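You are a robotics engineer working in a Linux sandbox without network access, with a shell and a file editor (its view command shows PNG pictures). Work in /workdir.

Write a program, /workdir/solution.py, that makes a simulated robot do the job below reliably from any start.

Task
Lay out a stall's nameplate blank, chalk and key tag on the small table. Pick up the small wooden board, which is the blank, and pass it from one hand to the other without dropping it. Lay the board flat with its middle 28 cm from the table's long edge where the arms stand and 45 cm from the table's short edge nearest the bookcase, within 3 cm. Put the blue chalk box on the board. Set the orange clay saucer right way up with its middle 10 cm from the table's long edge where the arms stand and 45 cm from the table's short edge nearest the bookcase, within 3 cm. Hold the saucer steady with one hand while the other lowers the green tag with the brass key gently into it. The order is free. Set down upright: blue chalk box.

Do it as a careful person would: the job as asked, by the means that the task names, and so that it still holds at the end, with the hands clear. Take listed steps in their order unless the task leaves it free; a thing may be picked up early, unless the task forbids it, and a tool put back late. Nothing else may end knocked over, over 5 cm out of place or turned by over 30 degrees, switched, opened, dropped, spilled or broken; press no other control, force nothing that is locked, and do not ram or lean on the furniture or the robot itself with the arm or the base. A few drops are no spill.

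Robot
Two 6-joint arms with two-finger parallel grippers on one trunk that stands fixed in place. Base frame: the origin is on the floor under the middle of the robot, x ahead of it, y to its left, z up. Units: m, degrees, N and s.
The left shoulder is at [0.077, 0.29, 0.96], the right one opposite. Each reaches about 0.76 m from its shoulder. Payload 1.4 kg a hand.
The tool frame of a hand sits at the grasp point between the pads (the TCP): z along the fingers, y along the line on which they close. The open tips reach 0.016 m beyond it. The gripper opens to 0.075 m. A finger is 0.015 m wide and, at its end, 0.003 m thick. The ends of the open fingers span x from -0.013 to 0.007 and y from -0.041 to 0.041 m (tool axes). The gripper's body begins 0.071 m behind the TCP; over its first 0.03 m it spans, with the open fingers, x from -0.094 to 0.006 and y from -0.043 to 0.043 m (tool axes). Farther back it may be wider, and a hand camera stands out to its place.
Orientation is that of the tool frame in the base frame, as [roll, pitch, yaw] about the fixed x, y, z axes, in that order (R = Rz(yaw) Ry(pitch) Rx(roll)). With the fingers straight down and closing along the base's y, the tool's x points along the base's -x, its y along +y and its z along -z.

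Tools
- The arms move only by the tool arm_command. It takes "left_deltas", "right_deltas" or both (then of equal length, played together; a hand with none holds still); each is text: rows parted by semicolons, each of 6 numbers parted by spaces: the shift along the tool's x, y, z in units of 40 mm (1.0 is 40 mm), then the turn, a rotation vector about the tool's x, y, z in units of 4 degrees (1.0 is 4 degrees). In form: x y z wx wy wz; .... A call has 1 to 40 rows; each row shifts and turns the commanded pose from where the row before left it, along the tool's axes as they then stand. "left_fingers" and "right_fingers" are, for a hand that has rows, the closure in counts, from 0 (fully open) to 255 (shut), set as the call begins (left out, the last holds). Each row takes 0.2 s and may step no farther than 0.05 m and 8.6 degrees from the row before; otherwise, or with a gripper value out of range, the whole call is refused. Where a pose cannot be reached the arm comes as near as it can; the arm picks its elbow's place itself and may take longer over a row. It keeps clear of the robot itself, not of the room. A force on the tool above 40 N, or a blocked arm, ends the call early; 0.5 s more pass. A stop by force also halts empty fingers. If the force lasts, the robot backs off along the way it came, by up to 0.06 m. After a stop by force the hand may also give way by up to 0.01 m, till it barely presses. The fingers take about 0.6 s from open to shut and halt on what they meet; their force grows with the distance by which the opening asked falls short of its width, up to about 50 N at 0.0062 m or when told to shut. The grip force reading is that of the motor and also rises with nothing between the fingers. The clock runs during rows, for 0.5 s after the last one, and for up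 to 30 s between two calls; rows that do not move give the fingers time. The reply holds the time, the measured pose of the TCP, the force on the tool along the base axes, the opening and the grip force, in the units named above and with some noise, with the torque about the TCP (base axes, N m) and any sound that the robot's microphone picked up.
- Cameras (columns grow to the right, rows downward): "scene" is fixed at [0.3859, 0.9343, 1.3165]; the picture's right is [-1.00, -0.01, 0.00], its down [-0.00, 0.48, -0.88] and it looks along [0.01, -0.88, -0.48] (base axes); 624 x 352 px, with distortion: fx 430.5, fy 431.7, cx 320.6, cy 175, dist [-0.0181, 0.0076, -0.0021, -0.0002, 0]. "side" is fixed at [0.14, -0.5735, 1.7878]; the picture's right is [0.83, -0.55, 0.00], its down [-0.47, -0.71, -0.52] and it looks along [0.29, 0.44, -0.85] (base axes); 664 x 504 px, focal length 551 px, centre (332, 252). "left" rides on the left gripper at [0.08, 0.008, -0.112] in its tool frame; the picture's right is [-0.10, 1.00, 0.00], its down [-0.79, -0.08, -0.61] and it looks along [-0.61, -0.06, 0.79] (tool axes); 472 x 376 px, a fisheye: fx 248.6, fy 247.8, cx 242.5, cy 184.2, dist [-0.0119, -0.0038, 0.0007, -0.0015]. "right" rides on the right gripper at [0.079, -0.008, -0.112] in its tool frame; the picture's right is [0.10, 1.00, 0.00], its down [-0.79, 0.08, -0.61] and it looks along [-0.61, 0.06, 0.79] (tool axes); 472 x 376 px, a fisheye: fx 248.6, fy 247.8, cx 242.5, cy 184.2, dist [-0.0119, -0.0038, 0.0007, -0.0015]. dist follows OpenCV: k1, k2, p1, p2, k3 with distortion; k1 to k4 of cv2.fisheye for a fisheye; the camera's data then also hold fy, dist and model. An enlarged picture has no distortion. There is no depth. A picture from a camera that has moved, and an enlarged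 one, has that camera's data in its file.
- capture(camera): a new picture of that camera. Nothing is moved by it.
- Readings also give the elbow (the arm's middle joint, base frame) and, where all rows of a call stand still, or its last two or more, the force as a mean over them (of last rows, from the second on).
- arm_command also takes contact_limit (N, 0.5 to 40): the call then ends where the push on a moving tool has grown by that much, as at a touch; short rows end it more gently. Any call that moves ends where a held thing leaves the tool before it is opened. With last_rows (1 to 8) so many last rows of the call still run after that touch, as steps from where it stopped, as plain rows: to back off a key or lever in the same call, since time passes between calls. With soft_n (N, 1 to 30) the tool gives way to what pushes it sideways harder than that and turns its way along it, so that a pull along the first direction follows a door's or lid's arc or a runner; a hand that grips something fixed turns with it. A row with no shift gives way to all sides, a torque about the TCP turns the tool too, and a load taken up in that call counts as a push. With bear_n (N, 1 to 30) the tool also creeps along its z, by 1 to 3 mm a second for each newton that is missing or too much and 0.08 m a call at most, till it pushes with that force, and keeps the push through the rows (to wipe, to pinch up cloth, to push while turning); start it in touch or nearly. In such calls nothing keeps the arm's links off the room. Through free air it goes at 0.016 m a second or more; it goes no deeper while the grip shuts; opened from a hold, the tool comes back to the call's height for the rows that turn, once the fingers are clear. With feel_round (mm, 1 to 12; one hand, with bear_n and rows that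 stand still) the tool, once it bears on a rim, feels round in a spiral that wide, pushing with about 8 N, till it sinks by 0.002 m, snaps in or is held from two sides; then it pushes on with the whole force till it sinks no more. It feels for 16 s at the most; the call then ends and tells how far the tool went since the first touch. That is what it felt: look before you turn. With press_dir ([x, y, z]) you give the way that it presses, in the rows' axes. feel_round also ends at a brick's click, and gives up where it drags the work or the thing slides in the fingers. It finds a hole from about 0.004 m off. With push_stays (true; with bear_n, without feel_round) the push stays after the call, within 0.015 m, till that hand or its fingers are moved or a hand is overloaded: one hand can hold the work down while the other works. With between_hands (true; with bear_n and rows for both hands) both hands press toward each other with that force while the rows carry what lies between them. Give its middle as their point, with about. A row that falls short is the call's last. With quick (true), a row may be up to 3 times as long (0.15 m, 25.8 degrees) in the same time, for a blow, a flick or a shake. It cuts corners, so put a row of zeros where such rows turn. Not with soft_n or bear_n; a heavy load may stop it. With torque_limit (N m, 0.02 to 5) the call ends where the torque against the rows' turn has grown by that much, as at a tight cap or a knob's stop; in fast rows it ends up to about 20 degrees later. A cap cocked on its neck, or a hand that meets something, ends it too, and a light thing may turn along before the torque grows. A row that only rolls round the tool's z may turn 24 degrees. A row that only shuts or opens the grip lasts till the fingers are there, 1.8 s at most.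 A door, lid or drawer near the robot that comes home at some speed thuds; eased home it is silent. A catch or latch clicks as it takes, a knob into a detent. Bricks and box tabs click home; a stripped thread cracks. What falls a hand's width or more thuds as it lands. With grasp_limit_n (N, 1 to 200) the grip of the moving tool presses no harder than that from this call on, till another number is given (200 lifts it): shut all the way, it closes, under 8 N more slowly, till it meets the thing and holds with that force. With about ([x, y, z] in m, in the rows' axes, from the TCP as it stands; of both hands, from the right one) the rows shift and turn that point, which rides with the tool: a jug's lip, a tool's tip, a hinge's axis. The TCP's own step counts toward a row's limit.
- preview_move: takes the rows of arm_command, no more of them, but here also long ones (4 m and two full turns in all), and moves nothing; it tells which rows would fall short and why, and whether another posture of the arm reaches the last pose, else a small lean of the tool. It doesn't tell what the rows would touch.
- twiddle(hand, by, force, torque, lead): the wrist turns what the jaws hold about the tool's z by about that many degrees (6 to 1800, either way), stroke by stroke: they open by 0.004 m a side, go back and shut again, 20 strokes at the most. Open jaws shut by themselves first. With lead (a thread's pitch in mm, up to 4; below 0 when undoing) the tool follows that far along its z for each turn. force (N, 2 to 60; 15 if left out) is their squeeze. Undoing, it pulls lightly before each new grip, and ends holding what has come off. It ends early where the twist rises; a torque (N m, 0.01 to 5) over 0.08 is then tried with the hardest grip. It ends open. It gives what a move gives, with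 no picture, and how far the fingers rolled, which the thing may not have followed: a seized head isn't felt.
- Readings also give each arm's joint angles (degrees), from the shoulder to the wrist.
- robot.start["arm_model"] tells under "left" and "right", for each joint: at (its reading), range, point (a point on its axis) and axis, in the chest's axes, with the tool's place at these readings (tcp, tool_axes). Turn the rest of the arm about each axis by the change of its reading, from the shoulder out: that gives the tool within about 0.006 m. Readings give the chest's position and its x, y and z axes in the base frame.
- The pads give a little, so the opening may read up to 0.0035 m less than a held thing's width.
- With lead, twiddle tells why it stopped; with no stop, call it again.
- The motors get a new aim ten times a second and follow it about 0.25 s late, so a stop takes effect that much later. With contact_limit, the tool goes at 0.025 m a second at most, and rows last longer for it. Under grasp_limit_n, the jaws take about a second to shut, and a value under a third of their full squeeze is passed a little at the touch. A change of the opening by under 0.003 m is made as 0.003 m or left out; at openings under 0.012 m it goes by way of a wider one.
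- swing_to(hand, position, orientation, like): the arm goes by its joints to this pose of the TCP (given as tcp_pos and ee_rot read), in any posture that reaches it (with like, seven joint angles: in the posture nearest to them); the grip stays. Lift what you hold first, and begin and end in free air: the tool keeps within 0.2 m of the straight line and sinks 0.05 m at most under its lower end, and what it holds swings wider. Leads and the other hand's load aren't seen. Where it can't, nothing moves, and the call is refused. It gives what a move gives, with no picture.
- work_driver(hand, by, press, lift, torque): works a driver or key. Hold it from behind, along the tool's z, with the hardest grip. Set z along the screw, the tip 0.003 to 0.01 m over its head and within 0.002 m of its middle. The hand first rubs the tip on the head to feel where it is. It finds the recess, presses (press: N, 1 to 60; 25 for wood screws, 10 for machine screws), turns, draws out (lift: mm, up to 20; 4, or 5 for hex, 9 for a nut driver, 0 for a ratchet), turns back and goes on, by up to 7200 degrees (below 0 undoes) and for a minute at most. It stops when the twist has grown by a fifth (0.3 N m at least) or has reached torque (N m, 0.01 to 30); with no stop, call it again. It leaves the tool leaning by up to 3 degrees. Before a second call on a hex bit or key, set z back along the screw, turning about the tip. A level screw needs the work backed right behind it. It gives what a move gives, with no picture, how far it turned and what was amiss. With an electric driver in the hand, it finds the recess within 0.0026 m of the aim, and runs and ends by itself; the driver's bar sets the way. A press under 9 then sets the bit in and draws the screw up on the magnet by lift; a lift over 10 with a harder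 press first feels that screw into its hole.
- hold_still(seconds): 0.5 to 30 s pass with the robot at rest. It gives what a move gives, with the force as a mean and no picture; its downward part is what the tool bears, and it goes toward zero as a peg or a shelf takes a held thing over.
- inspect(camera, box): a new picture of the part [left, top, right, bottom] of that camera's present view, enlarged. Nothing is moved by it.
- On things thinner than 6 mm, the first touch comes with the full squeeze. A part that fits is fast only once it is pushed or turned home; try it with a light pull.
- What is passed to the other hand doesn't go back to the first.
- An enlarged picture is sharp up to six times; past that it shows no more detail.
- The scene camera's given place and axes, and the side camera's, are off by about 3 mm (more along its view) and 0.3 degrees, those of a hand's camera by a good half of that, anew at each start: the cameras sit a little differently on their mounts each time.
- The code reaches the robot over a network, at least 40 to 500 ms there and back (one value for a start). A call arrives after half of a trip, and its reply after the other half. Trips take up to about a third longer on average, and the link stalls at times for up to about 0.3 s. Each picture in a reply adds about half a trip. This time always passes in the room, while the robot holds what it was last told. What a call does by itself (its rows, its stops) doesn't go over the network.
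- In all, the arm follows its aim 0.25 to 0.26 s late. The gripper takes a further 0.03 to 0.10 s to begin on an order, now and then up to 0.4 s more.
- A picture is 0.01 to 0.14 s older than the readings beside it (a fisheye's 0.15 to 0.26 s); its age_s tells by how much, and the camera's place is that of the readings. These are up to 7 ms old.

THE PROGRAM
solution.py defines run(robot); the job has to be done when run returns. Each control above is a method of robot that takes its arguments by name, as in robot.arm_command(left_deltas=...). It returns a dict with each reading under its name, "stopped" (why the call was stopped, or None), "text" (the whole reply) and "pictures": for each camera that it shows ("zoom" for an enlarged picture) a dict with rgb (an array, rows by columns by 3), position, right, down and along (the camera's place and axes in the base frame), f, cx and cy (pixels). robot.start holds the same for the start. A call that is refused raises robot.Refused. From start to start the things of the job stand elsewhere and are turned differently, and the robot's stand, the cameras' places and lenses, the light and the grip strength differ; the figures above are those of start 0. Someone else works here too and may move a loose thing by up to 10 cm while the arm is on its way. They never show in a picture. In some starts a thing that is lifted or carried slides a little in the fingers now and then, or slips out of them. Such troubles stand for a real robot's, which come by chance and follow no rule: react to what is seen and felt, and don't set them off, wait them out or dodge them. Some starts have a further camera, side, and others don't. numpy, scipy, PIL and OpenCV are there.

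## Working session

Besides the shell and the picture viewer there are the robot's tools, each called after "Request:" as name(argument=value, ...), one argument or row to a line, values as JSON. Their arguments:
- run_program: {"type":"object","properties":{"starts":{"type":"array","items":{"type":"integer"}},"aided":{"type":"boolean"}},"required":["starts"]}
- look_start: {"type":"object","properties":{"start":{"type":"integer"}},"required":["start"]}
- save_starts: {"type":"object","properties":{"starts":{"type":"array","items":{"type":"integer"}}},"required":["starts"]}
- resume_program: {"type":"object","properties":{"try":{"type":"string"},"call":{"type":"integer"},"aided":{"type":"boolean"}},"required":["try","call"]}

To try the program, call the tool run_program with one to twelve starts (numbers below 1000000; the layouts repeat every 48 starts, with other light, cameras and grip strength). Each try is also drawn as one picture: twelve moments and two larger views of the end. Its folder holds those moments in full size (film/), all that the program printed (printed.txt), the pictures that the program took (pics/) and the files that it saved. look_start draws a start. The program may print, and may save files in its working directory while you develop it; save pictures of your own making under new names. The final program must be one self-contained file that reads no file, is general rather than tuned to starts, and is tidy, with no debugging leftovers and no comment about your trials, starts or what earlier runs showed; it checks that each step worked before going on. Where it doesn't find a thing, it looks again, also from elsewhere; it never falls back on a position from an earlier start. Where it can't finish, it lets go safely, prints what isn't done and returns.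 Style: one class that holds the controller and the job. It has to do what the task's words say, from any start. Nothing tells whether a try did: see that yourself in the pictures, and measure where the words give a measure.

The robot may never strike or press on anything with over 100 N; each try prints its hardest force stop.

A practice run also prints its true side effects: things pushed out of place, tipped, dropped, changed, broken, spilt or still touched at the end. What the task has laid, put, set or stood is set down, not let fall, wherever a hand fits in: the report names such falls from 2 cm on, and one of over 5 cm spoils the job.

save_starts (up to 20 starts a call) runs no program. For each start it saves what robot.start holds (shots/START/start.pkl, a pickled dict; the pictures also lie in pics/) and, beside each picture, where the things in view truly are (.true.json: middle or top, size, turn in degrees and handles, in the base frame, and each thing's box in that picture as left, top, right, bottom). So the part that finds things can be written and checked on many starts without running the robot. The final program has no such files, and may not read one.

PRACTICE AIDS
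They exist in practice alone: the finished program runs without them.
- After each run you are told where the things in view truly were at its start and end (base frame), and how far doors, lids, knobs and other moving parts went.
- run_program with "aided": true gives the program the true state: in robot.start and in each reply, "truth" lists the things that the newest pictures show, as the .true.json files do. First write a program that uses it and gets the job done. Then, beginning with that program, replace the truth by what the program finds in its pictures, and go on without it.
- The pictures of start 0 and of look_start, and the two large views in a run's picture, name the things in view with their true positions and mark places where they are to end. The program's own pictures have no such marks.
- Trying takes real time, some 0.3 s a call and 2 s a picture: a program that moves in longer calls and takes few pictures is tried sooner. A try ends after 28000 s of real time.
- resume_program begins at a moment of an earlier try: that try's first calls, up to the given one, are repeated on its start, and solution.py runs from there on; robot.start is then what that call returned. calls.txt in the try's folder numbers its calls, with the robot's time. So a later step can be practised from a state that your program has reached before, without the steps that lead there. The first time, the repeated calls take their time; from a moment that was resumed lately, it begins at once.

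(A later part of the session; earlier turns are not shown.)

```bash
cd /workdir; cat src/a_geom.py src/b_optics.py src/c_grips.py
```

```text
"""Lay out a nameplate blank, a chalk box, a saucer and a key tag with two arms."""
import collections
import functools
import itertools

import cv2
import numpy as np
from scipy import linalg, ndimage
from scipy.spatial.transform import Rotation

DEG = np.pi / 180
HANDS = ("left", "right")
OTHER = {"left": "right", "right": "left"}

# The arms: link sizes (m) and joint ranges (yaw, shoulder, elbow, wrist pitch, wrist yaw, roll).
ARM_BASE = {"left": np.array([0.06, 0.3, 0.96]), "right": np.array([0.06, -0.3, 0.96])}
SHOULDER, UPPER_ARM, FOREARM, WRIST = 0.02, 0.264, np.hypot(0.245, 0.06), 0.074
FOREARM_KINK = np.arctan2(0.06, 0.245)
WRIST_IN_TOOL = np.array([-0.044, 0.0, -0.1663])
TOOL_AT_ZERO = np.array([[0.0, 0, 1], [0, 1, 0], [-1, 0, 0]])
JOINT_LOW = np.array([-120, -60, 17, -88, -88, -118]) * DEG
JOINT_HIGH = np.array([120, 118, 170, 88, 88, 118]) * DEG
OPEN = 0.075
STAND = np.array([0.04, 0, 0.847]), np.array([0.126, 0.45, 0.033])

# The furniture and the things: sizes (m).
TABLE_Z = 0.74
TABLE = np.array([0.62, 0.90, 0.0])
BOARD = np.array([0.205, 0.122, 0.011])
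CHALK = np.array([0.112, 0.026, 0.036])
TAG = np.array([0.051, 0.042, 0.014])
SAUCER_RIM, SAUCER_FOOT, SAUCER_HEIGHT, SAUCER_FLOOR = 0.061, 0.049, 0.028, 0.005
SAUCER_FLARE = 25 * DEG
MUG_RADIUS, MUG_HEIGHT = 0.039, 0.095


def turn(axis, angle):
    """Homogeneous rotation(s) about the coordinate axis 0, 1 or 2."""
    angle = np.asarray(angle, float)
    pose = np.tile(np.eye(4), angle.shape + (1, 1))
    i, j = (axis + 1) % 3, (axis + 2) % 3
    pose[..., i, i] = pose[..., j, j] = np.cos(angle)
    pose[..., j, i], pose[..., i, j] = np.sin(angle), -np.sin(angle)
    return pose


def shift(x=0.0, y=0.0, z=0.0):
    """Homogeneous translation(s)."""
    offset = np.stack(np.broadcast_arrays(x, y, z), -1)
    pose = np.tile(np.eye(4), offset.shape[:-1] + (1, 1))
    pose[..., :3, 3] = offset
    return pose


def frame(axes, origin=(0, 0, 0)):
    pose = np.eye(4)
    pose[:3, :3], pose[:3, 3] = axes, origin
    return pose


def inverse(pose):
    return np.linalg.inv(pose)


def apply(pose, points):
    """Carry points (n, 3) by one or many poses."""
    return points @ np.swapaxes(pose[..., :3, :3], -1, -2) + pose[..., None, :3, 3]


def nudged(pose, step):
    """The pose shifted by step[:3] and turned about its own origin by step[3:], in base axes."""
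    return frame(cv2.Rodrigues(np.asarray(step[3:], float))[0] @ pose[:3, :3], pose[:3, 3] + step[:3])


def between(start, end):
    """The step that nudges start into end."""
    spin = Rotation.from_matrix(end[:3, :3] @ start[:3, :3].T).as_rotvec()
    return np.r_[end[:3, 3] - start[:3, 3], spin]


def heading(pose):
    return np.arctan2(pose[..., 1, 0], pose[..., 0, 0])


def norm(vectors):
    return np.sqrt(np.sum(np.square(vectors), axis=-1))


def grid(*values):
    """All combinations of the values, as one flat array for each argument."""
    return [part.ravel() for part in np.meshgrid(*values, indexing="ij")]


def arm_frames(hand, joints):
    """Frames of the upper arm, the forearm, the wrist link and the tool."""
    yaw, shoulder, elbow, pitch, swing, roll = np.moveaxis(joints, -1, 0)
    upper = shift(*ARM_BASE[hand]) @ turn(2, yaw) @ shift(x=SHOULDER) @ turn(1, shoulder)
    fore = upper @ shift(z=UPPER_ARM) @ turn(1, elbow - FOREARM_KINK)
    wrist = fore @ shift(z=FOREARM) @ turn(1, pitch + FOREARM_KINK - np.pi / 2)
    tool = wrist @ shift(x=WRIST) @ turn(2, swing) @ turn(0, roll) @ (frame(TOOL_AT_ZERO) @ shift(*-WRIST_IN_TOOL))
    return upper, fore, wrist, tool


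def arm_joints(hand, tool):
    """Joint angles for tool pose(s); beyond reach the elbow angle falls below its range."""
    centre = tool[..., :3, 3] + tool[..., :3, :3] @ WRIST_IN_TOOL - ARM_BASE[hand]
    yaw = np.arctan2(centre[..., 1], centre[..., 0])
    axes = (turn(2, -yaw) @ tool)[..., :3, :3] @ TOOL_AT_ZERO.T
    slope = np.arctan2(-axes[..., 2, 0], axes[..., 0, 0])
    out = norm(centre[..., :2]) - SHOULDER - WRIST * np.cos(slope)
    up = centre[..., 2] + WRIST * np.sin(slope)
    cosine = (out ** 2 + up ** 2 - UPPER_ARM ** 2 - FOREARM ** 2) / (2 * UPPER_ARM * FOREARM)
    bend = np.arccos(np.clip(cosine, -1, 1)) - np.maximum(cosine - 1, 0)
    shoulder = np.arctan2(out, up) - np.arctan2(FOREARM * np.sin(bend), UPPER_ARM + FOREARM * np.cos(bend))
    elbow = bend + FOREARM_KINK
    return np.stack([yaw, shoulder, elbow, slope - shoulder - elbow + np.pi / 2,
                     np.arcsin(np.clip(axes[..., 1, 0], -1, 1)), np.arctan2(-axes[..., 1, 2], axes[..., 1, 1])], -1)


def joint_slack(joints):
    """Degrees left to the nearest joint limit."""
    return np.minimum(joints - JOINT_LOW, JOINT_HIGH - joints).min(-1) / DEG


def hand_balls(opening):
    """The gripper and its camera as balls (x, y, z, radius) in the tool frame; the fingers come first."""
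    finger = [(0.002, 0.012, 0.003), (-0.009, 0.012, 0.003), (0.002, 0.001, 0.004), (-0.018, 0.001, 0.004),
              (0.001, -0.014, 0.005), (-0.015, -0.014, 0.005), (-0.032, -0.015, 0.005), (-0.001, -0.033, 0.008),
              (-0.024, -0.033, 0.008), (-0.046, -0.035, 0.008), (-0.005, -0.058, 0.013), (-0.03, -0.058, 0.013),
              (-0.057, -0.058, 0.013), (-0.083, -0.064, 0.013)]
    finger += [(x, -0.045, 0.011) for x in (0, -0.018, -0.042)] + [(x, -0.066, 0.014) for x in (-0.017, -0.044, -0.07)]
    balls = [(x, side * (opening / 2 + r - 0.001), z, r) for x, z, r in finger for side in (-1, 1)]
    balls += [(x, y, -0.084, 0.018) for x in (-0.009, -0.044, -0.079) for y in (-0.026, 0, 0.026)]
    balls += [(-0.044, 0, -0.11, 0.032), (-0.044, 0, -0.14, 0.032), (0.015, 0, -0.12, 0.01),
              (0.04, 0, -0.12, 0.01), (0.063, 0, -0.12, 0.012), (0.088, 0, -0.119, 0.025)]
    return np.array(balls)


def link_balls():
    """Balls of the upper arm, the forearm and the wrist link, each in its own frame."""
    upper = [(0, 0, z, 0.042) for z in np.linspace(0.07, UPPER_ARM, 5)]
    fore = [(-0.058 * (1 - z / FOREARM), 0, z, 0.038) for z in np.linspace(0.01, FOREARM, 6)]
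    wrist = [(0.04, 0, 0, 0.033), (WRIST, 0, 0, 0.036), (0.065, 0, 0.06, 0.044)]
    return np.array(upper), np.array(fore), np.array(wrist)


def carry_balls(pose, balls):
    centres = apply(pose, balls[:, :3])
    return np.concatenate([centres, np.broadcast_to(balls[:, 3:], centres.shape[:-1] + (1,))], -1)


def ball_gap(some, others):
    """The least distance between two sets of balls."""
    a, b = some[..., :3], others[..., :3]
    squared = (a * a).sum(-1)[..., None] + (b * b).sum(-1)[..., None, :] - 2 * a @ np.swapaxes(b, -1, -2)
    return (np.sqrt(np.maximum(squared, 0)) - some[..., 3:] - others[..., None, :, 3]).min((-1, -2))


def solid_distance(points, solid):
    """Signed distance from points to a box (three half sizes) or an upright cylinder (radius, half height)."""
    pose, half = solid
    local = (points - pose[:3, 3]) @ pose[:3, :3]
    if len(half) == 2:
        local = np.stack([norm(local[..., :2]), local[..., 2]], -1)
    over = np.abs(local) - half
    return norm(np.maximum(over, 0)) + np.minimum(over.max(-1), 0)


def camera_pose(picture):
    """The camera frame (right, down, along) that a picture comes with."""
    u, _, vt = np.linalg.svd(np.array([picture["right"], picture["down"], picture["along"]], float).T)
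    return frame(u @ vt, picture["position"])


def pixels(picture, points):
    """Array coordinates (column, row) of points given in the camera's frame."""
    x, y, z = np.moveaxis(points, -1, 0)
    k = picture.get("dist")
    if picture.get("model") == "fisheye":
        radius = np.hypot(x, y) + 1e-12
        angle = np.arctan2(radius, z)
        t = np.minimum(angle, 1.3) ** 2
        scale = angle * (1 + t * (k[0] + t * (k[1] + t * (k[2] + t * k[3])))) / radius
        a, b = x * scale, y * scale
    else:
        a, b = x / np.maximum(z, 1e-4), y / np.maximum(z, 1e-4)
        if k is not None:
            t = np.minimum(a * a + b * b, 1.5)
            scale = 1 + t * (k[0] + t * (k[1] + t * k[4])) + np.clip(2 * (k[2] * b + k[3] * a), -0.1, 0.1)
            a, b = a * scale + k[3] * t, b * scale + k[2] * t
    return np.stack([picture["f"] * a + picture["cx"], picture.get("fy", picture["f"]) * b + picture["cy"]], -1) - 0.5


def sample(image, places, outside=np.nan):
    return ndimage.map_coordinates(image, [places[..., 1], places[..., 0]], order=1, cval=outside)


def ramp(value, zero, one):
    return np.clip((value - zero) / (one - zero), 0, 1)


def tints(rgb):
    """Log red over green, log green over blue and log brightness: the first two hardly change in shadow."""
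    level = np.log(cv2.GaussianBlur(rgb.astype(np.float32), (0, 0), 0.8) + 4)
    return np.dstack([level[..., 0] - level[..., 1], level[..., 1] - level[..., 2], level.max(-1)])


def colour_maps(picture, wood):
    """How well each pixel matches each thing (0 to 1), judged against the tint of the table's wood."""
    red, yellow, light = np.moveaxis(tints(picture["rgb"]) - wood.astype(np.float32), -1, 0)
    hue = red - 0.33 * yellow
    if picture.get("model") == "fisheye":
        rows, columns = np.indices(light.shape)
        light[np.hypot(columns - picture["cx"], rows - picture["cy"]) > picture["f"]] = np.nan
    lit, dim, shade = ramp(light, -1.7, -1.3), ramp(light, -2.3, -1.9), np.maximum(-light, 0)
    return {
        "table": lit * ramp(np.abs(hue), 0.11, 0.04) * ramp(yellow, -0.24, -0.1) * ramp(yellow, 0.45, 0.3),
        "board": dim * ramp(yellow - 0.15 * shade, 0.08, 0.2) * ramp(hue, 0.17, 0.11) * ramp(hue, -0.25, -0.12),
        "saucer": dim * ramp(hue - 0.02 * shade, 0.05, 0.14) * ramp(red, 0.03, 0.11),
        "tag": ramp(hue + 0.03 * shade, -0.13, -0.33) * ramp(yellow, -0.25, -0.1),
        "chalk": ramp(light, -1.9, -1.5) * ramp(red + yellow, -0.14, -0.42) * ramp(red, -0.03, -0.09),
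        "blue": dim * ramp(red + yellow, -0.62, -0.85) * ramp(yellow, -0.42, -0.56),
        "mug": ramp(light, -0.7, -1.3),
    }


@functools.cache
def body_points(kind):
    """Points whose convex hull is the thing, about its middle (the table: about the middle of its top)."""
    def ring(a, b, z, power=1.0):
        t = np.arange(32) * np.pi / 16
        c, s = np.cos(t), np.sin(t)
        return np.c_[a * np.sign(c) * np.abs(c) ** power, b * np.sign(s) * np.abs(s) ** power, np.full(32, z)]

    if kind == "saucer":
        return np.vstack([ring(SAUCER_RIM, SAUCER_RIM, 0.0125), ring(SAUCER_FOOT, SAUCER_FOOT, -SAUCER_HEIGHT / 2)])
    if kind == "mug":
        return np.vstack([ring(MUG_RADIUS, MUG_RADIUS, z) for z in (-MUG_HEIGHT / 2, MUG_HEIGHT / 2)])
    if kind == "tag":
        a, b, c = TAG / 2
        return np.vstack([ring(a * s, b * s, c * z, 0.75) for s, z in ((0.75, -1), (1, -0.3), (1, 0.3), (0.75, 1))])
    corners = np.array(list(itertools.product((-0.5, 0.5), repeat=3)))
    return corners * {"table": TABLE, "board": BOARD - 0.001, "chalk": CHALK}[kind]


def outline(kind, eye, count):
    """Points on a thing's silhouette seen from eye (both in its own frame), and points just ahead along it."""
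    points = body_points(kind)
    along = np.clip(eye, points.min(0), points.max(0)) - eye - 1e-4 * eye
    along = np.array([0, 0, -1.0]) if kind == "table" else along / norm(along)
    right = np.cross(np.eye(3)[np.argmin(np.abs(along))], along)
    rays = points - eye
    flat = np.c_[rays @ right, rays @ np.cross(along, right)] / np.maximum(rays @ along, 1e-3)[:, None]
    corners = points[cv2.convexHull(flat.astype(np.float32) * 1000, returnPoints=False).ravel()]
    loop = np.linspace(corners, np.roll(corners, -1, 0), 2 + 60 // len(corners), axis=1).reshape(-1, 3)
    rays = (loop - eye) / norm(loop - eye)[:, None]
    length = np.r_[0, np.cumsum(norm(np.diff(rays, axis=0)) + 1e-12)]
    at = (np.arange(count) + 0.5) / count * length[-1]
    return [np.stack([np.interp(s, length, column) for column in loop.T], -1) for s in (at, at + 1e-4)]


def hidden(points, eye, balls, solids):
    """Which points lie behind one of the balls or solids, seen from eye."""
    reach = norm(points - eye)[:, None]
    rays = (points - eye) / reach
    bounds = np.vstack([balls] + [np.r_[pose[:3, 3], norm(half) + 0.004] for pose, half in solids])
    ahead = rays @ (bounds[:, :3] - eye).T
    along = np.clip(ahead, 0, reach)
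    crossed = norm(bounds[:, :3] - eye) ** 2 - along * (2 * ahead - along) < bounds[:, 3] ** 2
    covered = crossed[:, :len(balls)].any(1)
    for solid, near in zip(solids, crossed[:, len(balls):].T):
        near = near & ~covered
        if near.any():
            back = np.minimum(0.012 * 1.09 ** np.arange(50), reach[near])
            covered[near] = (solid_distance(points[near, None] - back[..., None] * rays[near, None], solid) < 0.004).any(1)
    return covered


def find_edges(view, kind, places, normals, reach):
    """Offset (pixels, outward) and strength of the edge at which a thing's colour ends, along each normal."""
    window = 3 if reach < 10 else 5
    offsets = np.arange(-reach - window, reach + window + 1.0)
    lines = places[:, None] + offsets[:, None] * normals[:, None]
    spans = np.lib.stride_tricks.sliding_window_view(sample(view["maps"][kind], lines), 2 * window + 1, 1)
    inside = spans[..., :window].mean(-1)
    fall = np.nan_to_num(inside - spans[..., -window:].mean(-1) * (0.7 if kind == "table" and reach < 10 else 1))
    offsets, score = offsets[window:-window], np.maximum(fall, 0)
    peak = score
    if reach < 10:
        colour = np.stack([sample(layer, lines) for layer in view["soft"]], -1)
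        peak = np.nan_to_num(norm(colour[:, window + 1:1 - window] - colour[:, window - 1:-window - 1]))
        score, fall = score * peak, ndimage.maximum_filter1d(fall, 5, axis=1) * ramp(peak, 3, 10)
    best = np.argmax(score * (1 - 0.3 * (offsets / reach) ** 2), 1)
    each = np.arange(len(best))
    weight = np.maximum(peak - 0.6 * peak[each, best, None], 1e-9) * (np.abs(offsets - offsets[best, None]) < window)
    return (weight * offsets).sum(1) / weight.sum(1), np.where(np.abs(offsets[best]) < reach, fall[each, best], 0)


def fit_outlines(sightings, spread, reaches):
    """Fit parameters so that silhouettes fall on the edges in the pictures.

    Each sighting is (view, kind, place, covered): place(x) gives the thing's pose in the camera's frame, and
    covered(points in that frame) tells which are out of sight. spread is the prior covariance of x about zero,
    reaches the search widths in pixels. Each silhouette may also swell a little, as blur makes it. Returns x,
    its covariance and, for each sighting, the shares of its outline that are in sight and that lie on an edge.
    """
    size = len(spread)
    prior = linalg.block_diag(np.linalg.inv(spread), np.eye(len(sightings)) / 0.6 ** 2)
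    x = np.zeros(len(prior))
    for reach in reaches:
        slopes, gaps, weights, counts = [], [], [], []
        for (view, kind, place, covered), own in zip(sightings, np.eye(len(sightings))):
            pose = place(x)
            points, ahead = outline(kind, inverse(pose)[:3, 3], 240 if kind == "table" else 80)
            at = pixels(view, apply(pose, points))
            tangent = pixels(view, apply(pose, ahead)) - at
            normal = np.c_[tangent[:, 1], -tangent[:, 0]] / (norm(tangent)[:, None] + 1e-12)
            seen = ~np.isnan(sample(view["maps"][kind], at))
            seen[seen] = ~covered(apply(pose, points[seen]))
            gap, strength = find_edges(view, kind, at, normal, reach)
            moved = pixels(view, apply(np.array([place(x + step) for step in 1e-5 * np.eye(size, len(x))]), points))
            slopes.append(np.c_[(((moved - at) * normal).sum(-1) / 1e-5).T, np.tile(own, (len(at), 1))])
            gaps.append(gap - own @ x[size:])
            weights.append(ramp(strength, 0.2, 0.55) * seen)
            counts.append(seen)
        slope, gap, weight = np.vstack(slopes), np.concatenate(gaps), np.concatenate(weights)
        noise, step = 2.0 + 0.25 * reach, np.zeros(len(x))
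        for width in np.geomspace(reach, max(1.2, reach / 6), 6):
            trust = weight / (1 + ((gap - slope @ step) / width) ** 2) ** 2 / noise ** 2
            information = prior + slope.T @ (trust[:, None] * slope)
            step = np.linalg.solve(information, slope.T @ (trust * gap) - prior @ x)
        x = x + step
    good = (weight > 0.3) & (np.abs(gap - slope @ step) < 3)
    parts = np.split(good, np.cumsum([len(seen) for seen in counts])[:-1])
    shares = np.array([(seen.mean(), part.mean()) for seen, part in zip(counts, parts)])
    return x[:size], np.linalg.inv(information)[:size, :size], shares


def wood_tint(picture, area):
    """The commonest wood-like tint among the given points of the base frame."""
    at = pixels(picture, apply(inverse(camera_pose(picture)), area))
    found = np.stack([sample(layer, at) for layer in np.moveaxis(tints(picture["rgb"]), -1, 0)], -1)
    found = found[(found[:, 2] > 3.7) & (found[:, 1] > 0.18)]
    if len(found) < 20:
        return np.array([0.18, 0.42, 4.75])
    near = norm((found[::3, None, :2] - found[:, :2]) / [0.04, 0.08]) < 1
    return np.median(found[near[np.argmax(near.sum(1) * ramp(found[::3, 1], 0.15, 0.35))]], 0)


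def thing_balls(kind):
    """A carried thing as balls in its own frame; the tag's ring and key hang down from its front."""
    if kind == "board":
        return np.stack(grid(np.linspace(-0.096, 0.096, 9), np.linspace(-0.055, 0.055, 5), [0], [0.007]), -1)
    if kind == "chalk":
        return np.stack(grid(np.linspace(-0.043, 0.043, 5), [0], [0], [0.018]), -1)
    if kind == "saucer":
        return np.c_[body_points(kind)[::2] * [0.93, 0.93, 0.7], np.full(32, 0.005)]
    return np.array([(0, 0, 0, 0.022), (0.028, 0, -0.02, 0.014), (0.028, 0, -0.048, 0.014)])


def pinch(side, tilt):
    """Tool poses pointing down with the middle of the fingertips at the origin, leaning about the closing line."""
    return shift(z=0.01 * np.abs(np.sin(tilt))) @ turn(2, side) @ turn(1, np.pi + tilt) @ shift(0.003, 0, -0.016)


def grips(kind):
    """Ways to hold a thing: tool poses in its frame, and a cost for each."""
    if kind == "board":
        spots = [(0, s) for s in (-0.04, 0, 0.04)] + [(1, s) for s in (-0.08, -0.04, 0, 0.04, 0.08)]
        spot, end, skew, roll = grid(range(len(spots)), [0, np.pi], np.arange(-45, 46, 15) * DEG, [-1, 1])
        edge, along = np.array(spots)[spot].T
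        half = BOARD[edge.astype(int)] / 2
        poses = (turn(2, end + edge * np.pi / 2) @ shift(0.013 - half, along) @ turn(2, skew)
                 @ frame(TOOL_AT_ZERO) @ turn(2, roll * np.pi / 2))
        middle = inverse(poses)[:, :3, 3]
        keep = np.abs(middle[:, 0]) < 0.06
        return poses[keep], ((middle[:, 0] / 0.06) ** 2 + 4 * middle[:, 2] + 0.6 * skew ** 2)[keep]
    if kind == "saucer":
        side, tilt, skew = grid([-np.pi / 2, np.pi / 2], np.arange(-40, 41, 10) * DEG, [0, 20 * DEG])
        return (shift(0.0557, 0, 0.006) @ turn(1, SAUCER_FLARE + skew) @ shift(z=0.008 * skew - 0.01) @ pinch(side, tilt),
                1.5 * tilt ** 2 + 12 * skew)
    tilts = np.arange(-48, 49, 8) * DEG
    if kind == "chalk":
        side, tilt, along, skew = grid([0, np.pi], tilts, [-0.038, -0.018, 0, 0.018, 0.038], [-20 * DEG, 0, 20 * DEG])
        return (shift(along, 0, 0.017 * np.abs(skew) - 0.004) @ pinch(side + skew, tilt),
                1.2 * tilt ** 2 + (along / 0.025) ** 2 + 10 * np.abs(skew))
    side, tilt, skew = grid([0, np.pi], tilts, [-20 * DEG, 0, 20 * DEG])
    return shift(z=-0.0065) @ pinch(side + skew, tilt), 2 * tilt ** 2 + 4 * np.abs(skew)


def seated(kind, ways):
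    """The grips after the closing fingers have turned a thing's walls flat against their pads."""
    wall = {"chalk": [0, 1, 0], "saucer": [np.cos(SAUCER_FLARE), 0, -np.sin(SAUCER_FLARE)]}.get(kind, [0, 0, 0])
    normal = np.array(wall) @ ways[..., :3, :3]
    ways = ways.copy()
    spin = Rotation.from_rotvec(np.cross([0, 1, 0], normal * np.sign(normal[..., 1:2])))
    ways[..., :3, :3] = ways[..., :3, :3] @ spin.as_matrix()
    return ways
```

```bash
cd /workdir; cat src/d_sense.py
```

```text
class StallRobot:
    """Finds the things, keeps both arms calibrated against the table, plans the moves and does the job."""

    JAWS = {"board": 0.06, "chalk": 0.048, "saucer": 0.028, "tag": 0.068}
    LAYING_JAWS = 0.04
    HOVER = {"board": 0.035, "chalk": 0.04, "saucer": 0.035, "tag": 0.095}
    SQUEEZE = {"board": 50, "chalk": 20, "saucer": 35, "tag": 22}
    THICKNESS = {"board": (0.005, 0.018), "chalk": (0.017, 0.04), "saucer": (0.0025, 0.013), "tag": (0.033, 0.054)}
    WEIGHT = {"board": 1.9, "chalk": 0.8, "saucer": 1.5, "tag": 0.3}
    STIFFNESS = np.array([80, 80, 80, 10, 10, 10])
    DEAD_BAND = np.array([0.17, 0.7, 0.35, 0.4, 0.33, 0.3]) * DEG
    REST = {"left": np.array([15, -13, 106, 73, 0, 28]) * DEG, "right": np.array([-15, -13, 106, 73, 0, -28]) * DEG}
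    PLAY = 0.45 * DEG
    STANDOFF = shift(z=-0.06)
    # The tag goes in with its ring's end raised, sweeps aside to fold the key and draws back to unfold the ring.
    LOWERING = (shift([0.006, 0.01, 0.013, 0, -0.005, -0.002], [-0.036, -0.008, 0.006, 0.002, 0, 0],
                      [0.046, 0.029, 0.016, 0.007, 0.002, -0.002])
                @ turn(1, np.array([-20, -20, -20, -18, -6, 0]) * DEG))

    def __init__(self, robot):
        self.robot = robot
        self.reading = robot.start
        self.fixed = [name for name in robot.start["pictures"] if name not in HANDS]
        self.cameras = {name: camera_pose(robot.start["pictures"][name]) for name in self.fixed}
        self.mount = {h: inverse(self.read_tool(h)) @ camera_pose(robot.start["pictures"][h]) for h in HANDS}
        self.wood = {}
        self.things = {}
        self.held = {}
        self.handle_ways = np.arange(24) * 15 * DEG
        self.aim = {h: self.joints(h) for h in HANDS}
        self.lean = {h: np.zeros(6) for h in HANDS}
        self.trim = {h: np.zeros(6) for h in HANDS}
        self.seen_at = dict(self.aim)
        self.bias = {h: np.zeros(27) for h in HANDS}
        self.doubt = {h: self.first_doubt(h) for h in HANDS}
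        self.random = np.random.default_rng(0)
        self.troubles = {h: [] for h in HANDS}
        self.latest = None
        self.passed = False
        self.tag_lowered = False

    # ---- Where the hands truly are ----

    def read_tool(self, hand):
        axes = Rotation.from_euler("xyz", self.reading[hand + "_ee_rot"], degrees=True).as_matrix()
        return frame(axes, self.reading[hand + "_tcp_pos"])

    def joints(self, hand):
        return arm_joints(hand, self.read_tool(hand))

    def width(self, hand):
        return self.reading[hand + "_width"]

    def nearness(self, hand, joints):
        return np.exp(-0.5 * (norm(joints - self.seen_at[hand]) / (45 * DEG)) ** 2)

    def joint_error(self, hand, joints, bias):
        """True less read joint angles: an offset, a slope, sag under weight, and play near the last picture."""
        _, shoulder, elbow, pitch, _, _ = np.moveaxis(joints, -1, 0)
        lever = np.zeros_like(joints)
        lever[..., 3] = 0.11 * np.sin(shoulder + elbow + pitch)
        lever[..., 2] = lever[..., 3] + FOREARM * (np.sin(shoulder + elbow - FOREARM_KINK) - 1)
        lever[..., 1] = lever[..., 2] + UPPER_ARM * np.sin(shoulder) - 0.08
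        offset, slope, sag, play = bias[:24].reshape(4, 6)
        away = joints - np.array([0, 20, 90, 70, 0, 0]) * DEG
        return offset + slope * away + sag * lever + play * self.nearness(hand, joints)[..., None]

    def true_frames(self, hand, joints, bias=None):
        bias = self.bias[hand] if bias is None else bias
        return [shift(*bias[24:]) @ f for f in arm_frames(hand, joints + self.joint_error(hand, joints, bias))]

    def tool(self, hand):
        return self.true_frames(hand, self.joints(hand))[3]

    def joints_for(self, hand, tools):
        """The joint readings at which the tool truly has these poses, and the degrees left to a limit."""
        true = arm_joints(hand, shift(*-self.bias[hand][24:]) @ tools)
        joints = true - self.joint_error(hand, true - self.bias[hand][:6], self.bias[hand])
        stretch = np.minimum(true[..., 2], joints[..., 2]) / DEG - 28
        return joints, np.minimum(joint_slack(joints), stretch)

    def sensitivity(self, hand):
        joints, tool = self.joints(hand), self.tool(hand)
        return np.array([between(tool, self.true_frames(hand, joints, self.bias[hand] + step)[3])
                         for step in 1e-5 * np.eye(27)]).T / 1e-5

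    def first_doubt(self, hand):
        """Covariance of an arm's errors before any picture: degrees in the joints, millimetres at the tips."""
        doubt = np.diag(np.r_[np.repeat([2.5 * DEG, 0.4 * DEG, 3.5 * DEG, self.PLAY], 6), 0.004, 0.004, 0.002] ** 2)
        tips = self.sensitivity(hand)[:3]
        return doubt - doubt @ tips.T @ np.linalg.solve(tips @ doubt @ tips.T + 0.007 ** 2 * np.eye(3), tips @ doubt)

    # ---- The room ----

    def pose(self, kind):
        for hand, (name, in_tool) in self.held.items():
            if name == kind:
                return self.tool(hand) @ in_tool
        if kind not in self.things:
            raise RuntimeError(f"the {kind} is not to be seen")
        return self.things[kind]

    def holder(self, kind):
        return next((hand for hand, (name, _) in self.held.items() if name == kind), None)

    def goal(self, kind):
        """The table's frame has x away from the arms' edge; 45 cm along is its middle from either short edge."""
        depth, height = {"board": (0.28, BOARD[2]), "saucer": (0.10, SAUCER_HEIGHT)}[kind]
        return self.things["table"] @ shift(depth - TABLE[0] / 2, 0.45 - TABLE[1] / 2, height / 2)

    def shapes(self, kind, pose):
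        if kind == "mug":
            handles = [(shift(*pose[:3, 3]) @ turn(2, way) @ shift(0.056, 0, 0.005), np.array([0.022, 0.008, 0.036]))
                       for way in self.handle_ways]
            return [(pose, np.array([MUG_RADIUS, MUG_HEIGHT / 2]) + 0.004)] + handles
        if kind == "tag":
            return [(pose, TAG / 2), (pose @ shift(0.056, -0.006, -0.005), np.array([0.03, 0.022, 0.002]))]
        half = {"board": BOARD / 2, "chalk": CHALK / 2, "saucer": np.array([SAUCER_RIM, SAUCER_HEIGHT / 2])}
        return [(pose, half[kind])]

    def solids(self, skip=()):
        """The arms' stand and post, the wall, the bookcase, and the things that are not skipped."""
        table = self.things["table"]
        solids = [(shift(*STAND[0]), STAND[1]), (shift(-0.03, 0, 1.3), np.array([0.04, 0.45])),
                  (table @ shift(0.82), np.array([0.5, 2, 2])), (table @ shift(0.15, -1.1), np.array([0.19, 0.5, 1]))]
        solids += [(shift(*ARM_BASE[hand]), np.array([0.055, 0.08])) for hand in HANDS]
        for kind in self.things:
            if kind != "table" and kind not in skip:
                solids += self.shapes(kind, self.pose(kind))
        return solids

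    def balls(self, hand, joints=None, opening=None):
        """An arm as balls: 14 of the links, then the fingers from their tips, the gripper's body, and 4 of the camera."""
        frames = self.true_frames(hand, self.joints(hand) if joints is None else joints)
        parts = link_balls() + (hand_balls(self.width(hand) if opening is None else opening),)
        return np.concatenate([carry_balls(pose, part) for pose, part in zip(frames, parts)], -2)

    def idle_balls(self, hand):
        """An arm while the other one works: at rest, or where it is if it holds something."""
        return self.balls(hand, None if hand in self.held else self.REST[hand])

    def free_hands(self):
        return [hand for hand in HANDS if hand not in self.held]

    # ---- Seeing ----

    def develop(self, camera, picture):
        view = dict(picture, camera=camera, maps=colour_maps(picture, self.wood[camera]))
        view["soft"] = cv2.split(19 * np.sqrt(cv2.GaussianBlur(picture["rgb"].astype(np.float32), (0, 0), 0.7) + 6))
        view["pose"] = self.tool(camera) @ self.mount[camera] if camera in HANDS else self.cameras[camera]
        view["arms"] = np.vstack([self.balls(h)[:-4 if h == camera else None] + [0, 0, 0, 0.005] for h in HANDS])
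        return view

    def close_ups(self, point, radius):
        """Enlarged pictures about a point from those fixed cameras that have it in view."""
        views = []
        for camera in self.fixed:
            lens = self.robot.start["pictures"][camera]
            local = apply(inverse(self.cameras[camera]), point[None])[0]
            size, middle = np.array(lens["rgb"].shape[1::-1]), pixels(lens, local)
            half = size * np.clip(radius * lens["f"] / norm(local) / size[1], 1 / 12, 0.5)
            if (middle > 0).all() and (middle < size).all():
                middle = np.clip(middle, half, size - half)
                reply = self.robot.inspect(camera=camera, box=[int(v) for v in np.r_[middle - half, middle + half]])
                views.append(self.develop(camera, reply["pictures"]["zoom"]))
        return views

    def cover(self, view, kind):
        """A test for points (in the camera's frame) that the robot or another thing hides."""
        solids = self.solids((kind, "tag") + (("saucer", "board") if kind in ("tag", "chalk") else ()))
        solids = [solid for solid in solids if solid[1].max() < 1]
        if kind in ("tag", "chalk") and "board" in self.things and self.pose("board")[2, 3] > TABLE_Z + 0.03:
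            solids += self.shapes("board", self.pose("board"))
        return lambda points: hidden(apply(view["pose"], points), view["pose"][:3, 3], view["arms"], solids)

    @staticmethod
    def probe(view, layer, points):
        return sample(view["maps"][layer], pixels(view, apply(inverse(view["pose"]), points)))

    def find_table(self, pictures):
        """Find the table in all cameras and align the fixed ones with it."""
        cell = 0.01
        xs, ys = np.arange(-0.3, 1.3, cell), np.arange(-1.1, 1.1, cell)
        plane = np.stack(grid(xs, ys, [TABLE_Z]), -1)
        ahead = plane[(plane[:, 0] > 0.2) & (norm(plane[:, :2]) < 0.9)][::5]
        self.wood = {name: wood_tint(picture, ahead) for name, picture in pictures.items()}
        views = [self.develop(name, picture) for name, picture in pictures.items()]
        votes = sum(np.nan_to_num(self.probe(v, "table", plane) - 0.3) * (1 if v["camera"] in self.fixed else 0.3)
                    for v in views).reshape(len(xs), -1).astype(np.float32)
        around = np.stack(grid(np.arange(-60, 61) * cell, np.arange(-60, 61) * cell, [0]), -1)
        best = (-np.inf, None)
        for yaw in np.arange(-80, 81, 2) * DEG:
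            inside = (np.abs(apply(turn(2, -yaw), around)[:, :2]) < TABLE[:2] / 2 + 1e-4).all(1)
            score = cv2.filter2D(votes, -1, inside.reshape(121, 121) / inside.sum(), borderType=cv2.BORDER_CONSTANT)
            if score.max() > best[0]:
                best = (score.max(), shift(*plane[score.argmax()]) @ turn(2, yaw))
        table = self.things["table"] = best[1]
        sightings, spread = [], [0.05, 0.05, 1e-4, 1e-4, 1e-4, 0.1]
        for view in views:
            pivot = self.tool(view["camera"]) if view["camera"] in HANDS else view["pose"]
            sightings.append((view, "table", lambda x, at=len(spread), pivot=pivot, back=inverse(view["pose"]) @ pivot:
                              back @ inverse(nudged(pivot, x[at:at + 6])) @ nudged(table, x[:6]),
                              self.cover(view, "table")))
            spread += [0.005] * 3 + [3 * DEG] * 3 if view["camera"] in HANDS else [0.003] * 3 + [0.25 * DEG] * 3
        x, _, shares = fit_outlines(sightings, np.diag(np.square(spread)), (34, 24, 14, 8, 5, 4))
        if shares[:, 1].max() < 0.25:
            return False
        self.things["table"] = nudged(table, x[:6])
        for view, step in zip(views, x[6:].reshape(-1, 6)):
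            if view["camera"] in self.fixed:
                self.cameras[view["camera"]] = nudged(view["pose"], step)
        top = apply(self.things["table"], np.stack(grid(np.linspace(-.3, .3, 30), np.linspace(-.44, .44, 44), [0]), -1))
        self.wood = {name: wood_tint(picture, top) for name, picture in pictures.items()}
        return True

    def ground(self, kind, point):
        """Height of what would carry a small thing at this point."""
        for name, rise in (("saucer", SAUCER_FLOOR), ("board", BOARD[2])):
            if kind not in (name, "mug", "board") and name in self.things and self.pose(name)[2, 3] < TABLE_Z + 0.025:
                solid = self.shapes(name, self.pose(name))[0]
                if solid_distance(np.r_[point[:2], solid[0][2, 3]], solid) < 0:
                    return TABLE_Z + rise
        return TABLE_Z

    def filled(self, kind, pose, views):
        """The share of a thing's inside that shows its colour, or that of what belongs on it."""
        inner = apply(pose, np.vstack([body_points(kind) * s for s in (0.2, 0.45, 0.7)]))
        layers = {"saucer": ("saucer", "tag"), "board": ("board", "chalk")}.get(kind, (kind,))
        fill = np.concatenate([sum(self.probe(view, layer, inner) for layer in layers)
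                               [~self.cover(view, kind)(apply(inverse(view["pose"]), inner))] for view in views])
        return np.nansum(np.minimum(fill, 1)) / max(np.isfinite(fill).sum(), 1)

    def match(self, kind, guess, views):
        """Fit a thing to the views from a guess: its pose, and how well that explains them (0 to 1)."""
        sightings = [(v, kind, lambda x, back=inverse(v["pose"]): back @ nudged(guess, x[:6]), self.cover(v, kind))
                     for v in views]
        scale = max(v["f"] / norm(guess[:3, 3] - v["pose"][:3, 3]) for v in views)
        reaches = [int(np.clip(scale * r, 4, 40)) for r in (0.025, 0.018, 0.012, 0.007, 0.004, 0.003)]
        spin = 1e-4 if kind in ("saucer", "mug") else 0.6
        slack = 0.005 if kind == "mug" else 0.03
        x, _, shares = fit_outlines(sightings, np.diag(np.square([slack, slack, 1e-4, 1e-4, 1e-4, spin])), reaches)
        pose = nudged(guess, x)
        return pose, shares[:, 1].sum() / max(shares[:, 0].sum(), 0.5) * ramp(self.filled(kind, pose, views), 0.1, 0.8)

    def best_match(self, kind, guesses, views):
        return max((self.match(kind, guess, views) for guess in guesses), key=lambda found: found[1])

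    def resting(self, kind, point, yaw, stance):
        return shift(point[0], point[1], self.ground(kind, point)) @ turn(2, yaw) @ stance

    def levelled(self, kind, pose):
        """The resting pose that is nearest to a pose."""
        poses = [self.resting(kind, pose[:3, 3], heading(pose), stance) for stance in self.stances(kind)]
        return min(poses, key=lambda level: norm(between(pose, level)))

    def stances(self, kind):
        """The ways a thing may rest: its pose over the point that carries it."""
        if kind == "board":
            return [shift(z=MUG_HEIGHT + BOARD[2] / 2), shift(z=BOARD[2] / 2)]
        return [shift(z={"chalk": CHALK[2], "saucer": SAUCER_HEIGHT, "tag": TAG[2], "mug": MUG_HEIGHT}[kind] / 2)]

    def search(self, kind, views):
        """Look for a thing all over the table: its best pose and how well that matches."""
        cell = 0.005
        xs, ys = np.arange(-0.34, 0.32, cell), np.arange(-0.47, 0.47, cell)
        plane = apply(self.things["table"], np.stack(grid(xs, ys, [0]), -1))
        size = np.ptp(body_points(kind), axis=0)[:2]
        yaws = [0] if kind in ("saucer", "mug") else heading(self.things["table"]) + np.arange(4) * np.pi / 4
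        best = (None, 0.0)
        for stance in self.stances(kind):
            layer = "blue" if kind == "chalk" else kind
            votes = sum(np.nan_to_num(self.probe(v, layer, plane + stance[:3, 3])) for v in views)
            if kind == "chalk":
                votes = votes + 0.2 * np.fmin.reduce([self.probe(v, kind, plane + stance[:3, 3]) for v in views])
            votes = ndimage.gaussian_filter(np.nan_to_num(votes).reshape(len(xs), -1), size.mean() / 4 / cell,
                                            mode="constant").ravel()
            for _ in range(3):
                peak = plane[votes.argmax()]
                if votes.max() < 0.08 or best[1] > 0.7:
                    break
                votes[norm(plane - peak) < size.max() * 0.7] = 0
                pose, score = self.best_match(kind, [self.resting(kind, peak, yaw, stance) for yaw in yaws], views)
                if 0.05 < score < 0.8:
                    near = [pose @ shift(*size * way) for way in ((0, 0), (0.25, 0), (-0.25, 0), (0, 0.3), (0, -0.3))]
                    best = max(best, self.best_match(kind, near, views), key=lambda found: found[1])
                best = max(best, (pose, score), key=lambda found: found[1])
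        return best

    def key_side(self, pose, views):
        """Above zero if the tag's green lug, ring and key are at the pose's +x end."""
        lug = np.stack(grid([0.0275, 0.029, 0.0305], np.linspace(-0.006, 0.006, 7), [-0.002]), -1)
        ring = np.stack(grid(np.linspace(0.036, 0.08, 23), np.linspace(-0.02, 0.02, 21), [-0.005]), -1)
        total = 0.0
        for view in views:
            span = view["f"] / norm(pose[:3, 3] - view["pose"][:3, 3])
            light = tints(view["rgb"])[..., 2]
            view["maps"]["detail"] = np.abs(cv2.GaussianBlur(light, (0, 0), max(0.0005 * span, 0.3))
                                            - cv2.GaussianBlur(light, (0, 0), max(0.002 * span, 1.2)))
            for sign, end in ((1, pose), (-1, pose @ turn(2, np.pi))):
                for layer, points, gain in (("tag", lug, 1), ("detail", ring, 12)):
                    points = apply(end, points)
                    clear = ~self.cover(view, "tag")(apply(inverse(view["pose"]), points))
                    total += sign * gain * np.mean(np.nan_to_num(self.probe(view, layer, points)) * clear)
        return total

    def find_handle(self, views):
        """The ways in which the mug's handle may point: all but those where a picture shows no dark bow."""
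        ways, arc = np.arange(24) * 15 * DEG, np.linspace(-0.9, 0.9, 7)
        bow = np.c_[0.04 + 0.031 * np.cos(arc), 0 * arc, 0.028 * np.sin(arc)]
        points = apply(shift(*self.things["mug"][:3, 3]) @ turn(2, ways), bow).reshape(-1, 3)
        empty = np.zeros(len(ways))
        for view in views:
            span = view["f"] / norm(self.things["mug"][:3, 3] - view["pose"][:3, 3])
            light = tints(view["rgb"])[..., 2] - self.wood[view["camera"]][2]
            thin = ndimage.black_tophat(light, int(0.018 * span) + 3)
            view["maps"]["dark"] = ndimage.maximum_filter(1.0 * ((thin > 0.2) | (light < -1)), int(0.012 * span) + 2)
            clear = ~self.cover(view, "mug")(apply(inverse(view["pose"]), points))
            free = clear & (self.probe(view, "dark", points) < 0.5) & (self.probe(view, "table", points) > 0.3)
            empty = np.maximum(empty, free.reshape(len(ways), -1).mean(1))
        return ways[empty <= max(0.5, empty.min())]

    def locate(self, kind, views):
        """Bring a thing's pose up to date; it is forgotten only if its place is in sight and it isn't there."""
        old = self.things.get(kind, self.things.get("board") if kind == "mug" else None)
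        old = None if old is None else self.levelled(kind, old)
        pose, score = (None, 0.0) if old is None else self.match(kind, old, views)
        if score < 0.65 and kind != "mug":
            pose, score = max((pose, score), self.search(kind, views), key=lambda found: found[1])
        if score < 0.4:
            if old is not None and (kind == "mug" or self.filled(kind, old, views) > 0.45):
                self.things[kind] = old
            elif old is not None and any(self.in_sight(view, kind, old) > 0.6 for view in views):
                del self.things[kind]
            return
        if kind == "tag" and (old is None or norm(between(old, pose)[:3]) > 0.008):
            near = self.close_ups(pose[:3, 3], 0.08) + [view for view in views if view["camera"] in HANDS]
            pose, _ = self.best_match(kind, pose @ turn(2, np.arange(3) * np.pi / 3), near)
            pose = pose if self.key_side(pose, near) > 0 else pose @ turn(2, np.pi)
        elif kind == "tag" or (kind == "mug" and kind in self.things and norm(between(old, pose)[:3]) < 0.012):
            pose = old
        self.things[kind] = pose

    def in_sight(self, view, kind, pose):
        points = apply(pose, body_points(kind))
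        clear = ~self.cover(view, kind)(apply(inverse(view["pose"]), points))
        return np.mean(clear & np.isfinite(self.probe(view, kind, points)))

    def survey(self, pictures=None):
        """Find all loose things anew, with the fixed cameras and those of the free hands."""
        views = []
        for camera in self.fixed + self.free_hands():
            picture = (pictures or self.robot.capture(camera=camera)["pictures"])[camera]
            if camera in HANDS:
                self.look(camera, picture=picture)
            views.append(self.develop(camera, picture))
        for kind in ("board", "mug", "saucer", "chalk", "tag"):
            if not self.holder(kind):
                self.locate(kind, views)
        if "mug" in self.things:
            self.handle_ways = self.find_handle(views)
        return views

    def leeway(self, hand, kind, target):
        """How far a thing may lie from where it is believed: in tool axes if this hand holds it, else base axes."""
        if kind == "table":
            return [5e-4, 5e-4, 1e-4, 1e-4, 1e-4, 1e-3]
        if self.holder(kind) == hand:
            return [0.005, 0.002, 0.005, 0.05, 0.06 if kind == "board" else 0.15, 0.15 if kind == "tag" else 0.05]
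        if self.holder(kind):
            return [0.005, 0.005, 0.005, 0.04, 0.04, 0.05]
        slack = 0.003 if kind != target else 0.005 if kind == "board" else 0.012
        spin = {"saucer": 1e-4, "board": 0.04, "tag": 0.2, "chalk": 0.2 if kind == target else 0.04}[kind]
        return [slack, slack, 5e-4, 1e-4, 1e-4, spin]

    def look(self, hand, target=None, picture=None):
        """Fit the hand's true pose and the things to a picture of its camera; tells if the target is there.

        A hand's camera sees the board edge on, so for the board the fixed cameras join in.
        """
        joints = self.joints(hand)
        keep = np.ones(27)
        keep[18:24] = 0.9 * self.nearness(hand, joints)
        self.bias[hand][18:24] *= self.nearness(hand, joints)
        self.doubt[hand] = self.doubt[hand] * np.outer(keep, keep) + np.diag((1 - keep ** 2) * self.PLAY ** 2)
        self.seen_at[hand] = joints
        view = self.latest = self.develop(hand, picture or self.robot.capture(camera=hand)["pictures"][hand])
        tool, slopes = self.tool(hand), self.sensitivity(hand)
        before = slopes @ self.doubt[hand] @ slopes.T
        poses = {kind: self.pose(kind) for kind in self.things if kind != "mug"}
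        kinds = [k for k in poses if k in ("table", target) or self.in_sight(view, k, poses[k]) > 0.2]
        afar = self.close_ups(poses["board"][:3, 3], 0.15) if target == "board" else []
        back = inverse(self.mount[hand])

        def in_tool(kind, x):
            step = x[6 * kinds.index(kind) + 6 + 3 * len(afar):][:6]
            if self.holder(kind) == hand:
                return nudged(np.eye(4), step) @ self.held[hand][1]
            return inverse(nudged(tool, x[:6])) @ nudged(poses[kind], step)

        def from_afar(index, x):
            camera = nudged(afar[index]["pose"], np.r_[x[6 + 3 * index:][:3], 0, 0, 0])
            return inverse(camera) @ nudged(tool, x[:6]) @ in_tool(target, x)

        for last in (False, True):
            slack = np.concatenate([[0.003] * 3 * len(afar)] + [self.leeway(hand, k, target) for k in kinds])
            sightings = [(view, k, lambda x, k=k: back @ in_tool(k, x), self.cover(view, k)) for k in kinds]
            sightings += [(v, target, functools.partial(from_afar, i), self.cover(v, target))
                          for i, v in enumerate(afar) if target in kinds]
            x, after, shares = fit_outlines(sightings, linalg.block_diag(before, np.diag(slack ** 2)), (34, 24, 14, 8, 5, 5))
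            totals = [shares[[sighting[1] == k for sighting in sightings]].sum(0) for k in kinds]
            found = [k for k, (seen, good) in zip(kinds, totals) if good > max(0.4 * seen, 0.1) or k == "table"]
            if last or found == kinds:
                break
            kinds = found
        if x[:6] @ np.linalg.solve(before, x[:6]) < 50:
            gain = self.doubt[hand] @ slopes.T @ np.linalg.inv(before)
            self.bias[hand] += gain @ x[:6]
            self.doubt[hand] -= gain @ (before - after[:6, :6]) @ gain.T
        view["pose"] = self.tool(hand) @ self.mount[hand]
        if target in found:
            self.things[target] = self.tool(hand) @ in_tool(target, x)
            holder = self.holder(target)
            if holder:
                self.held[holder] = (target, inverse(self.tool(holder)) @ self.things[target])
        return target in found
```

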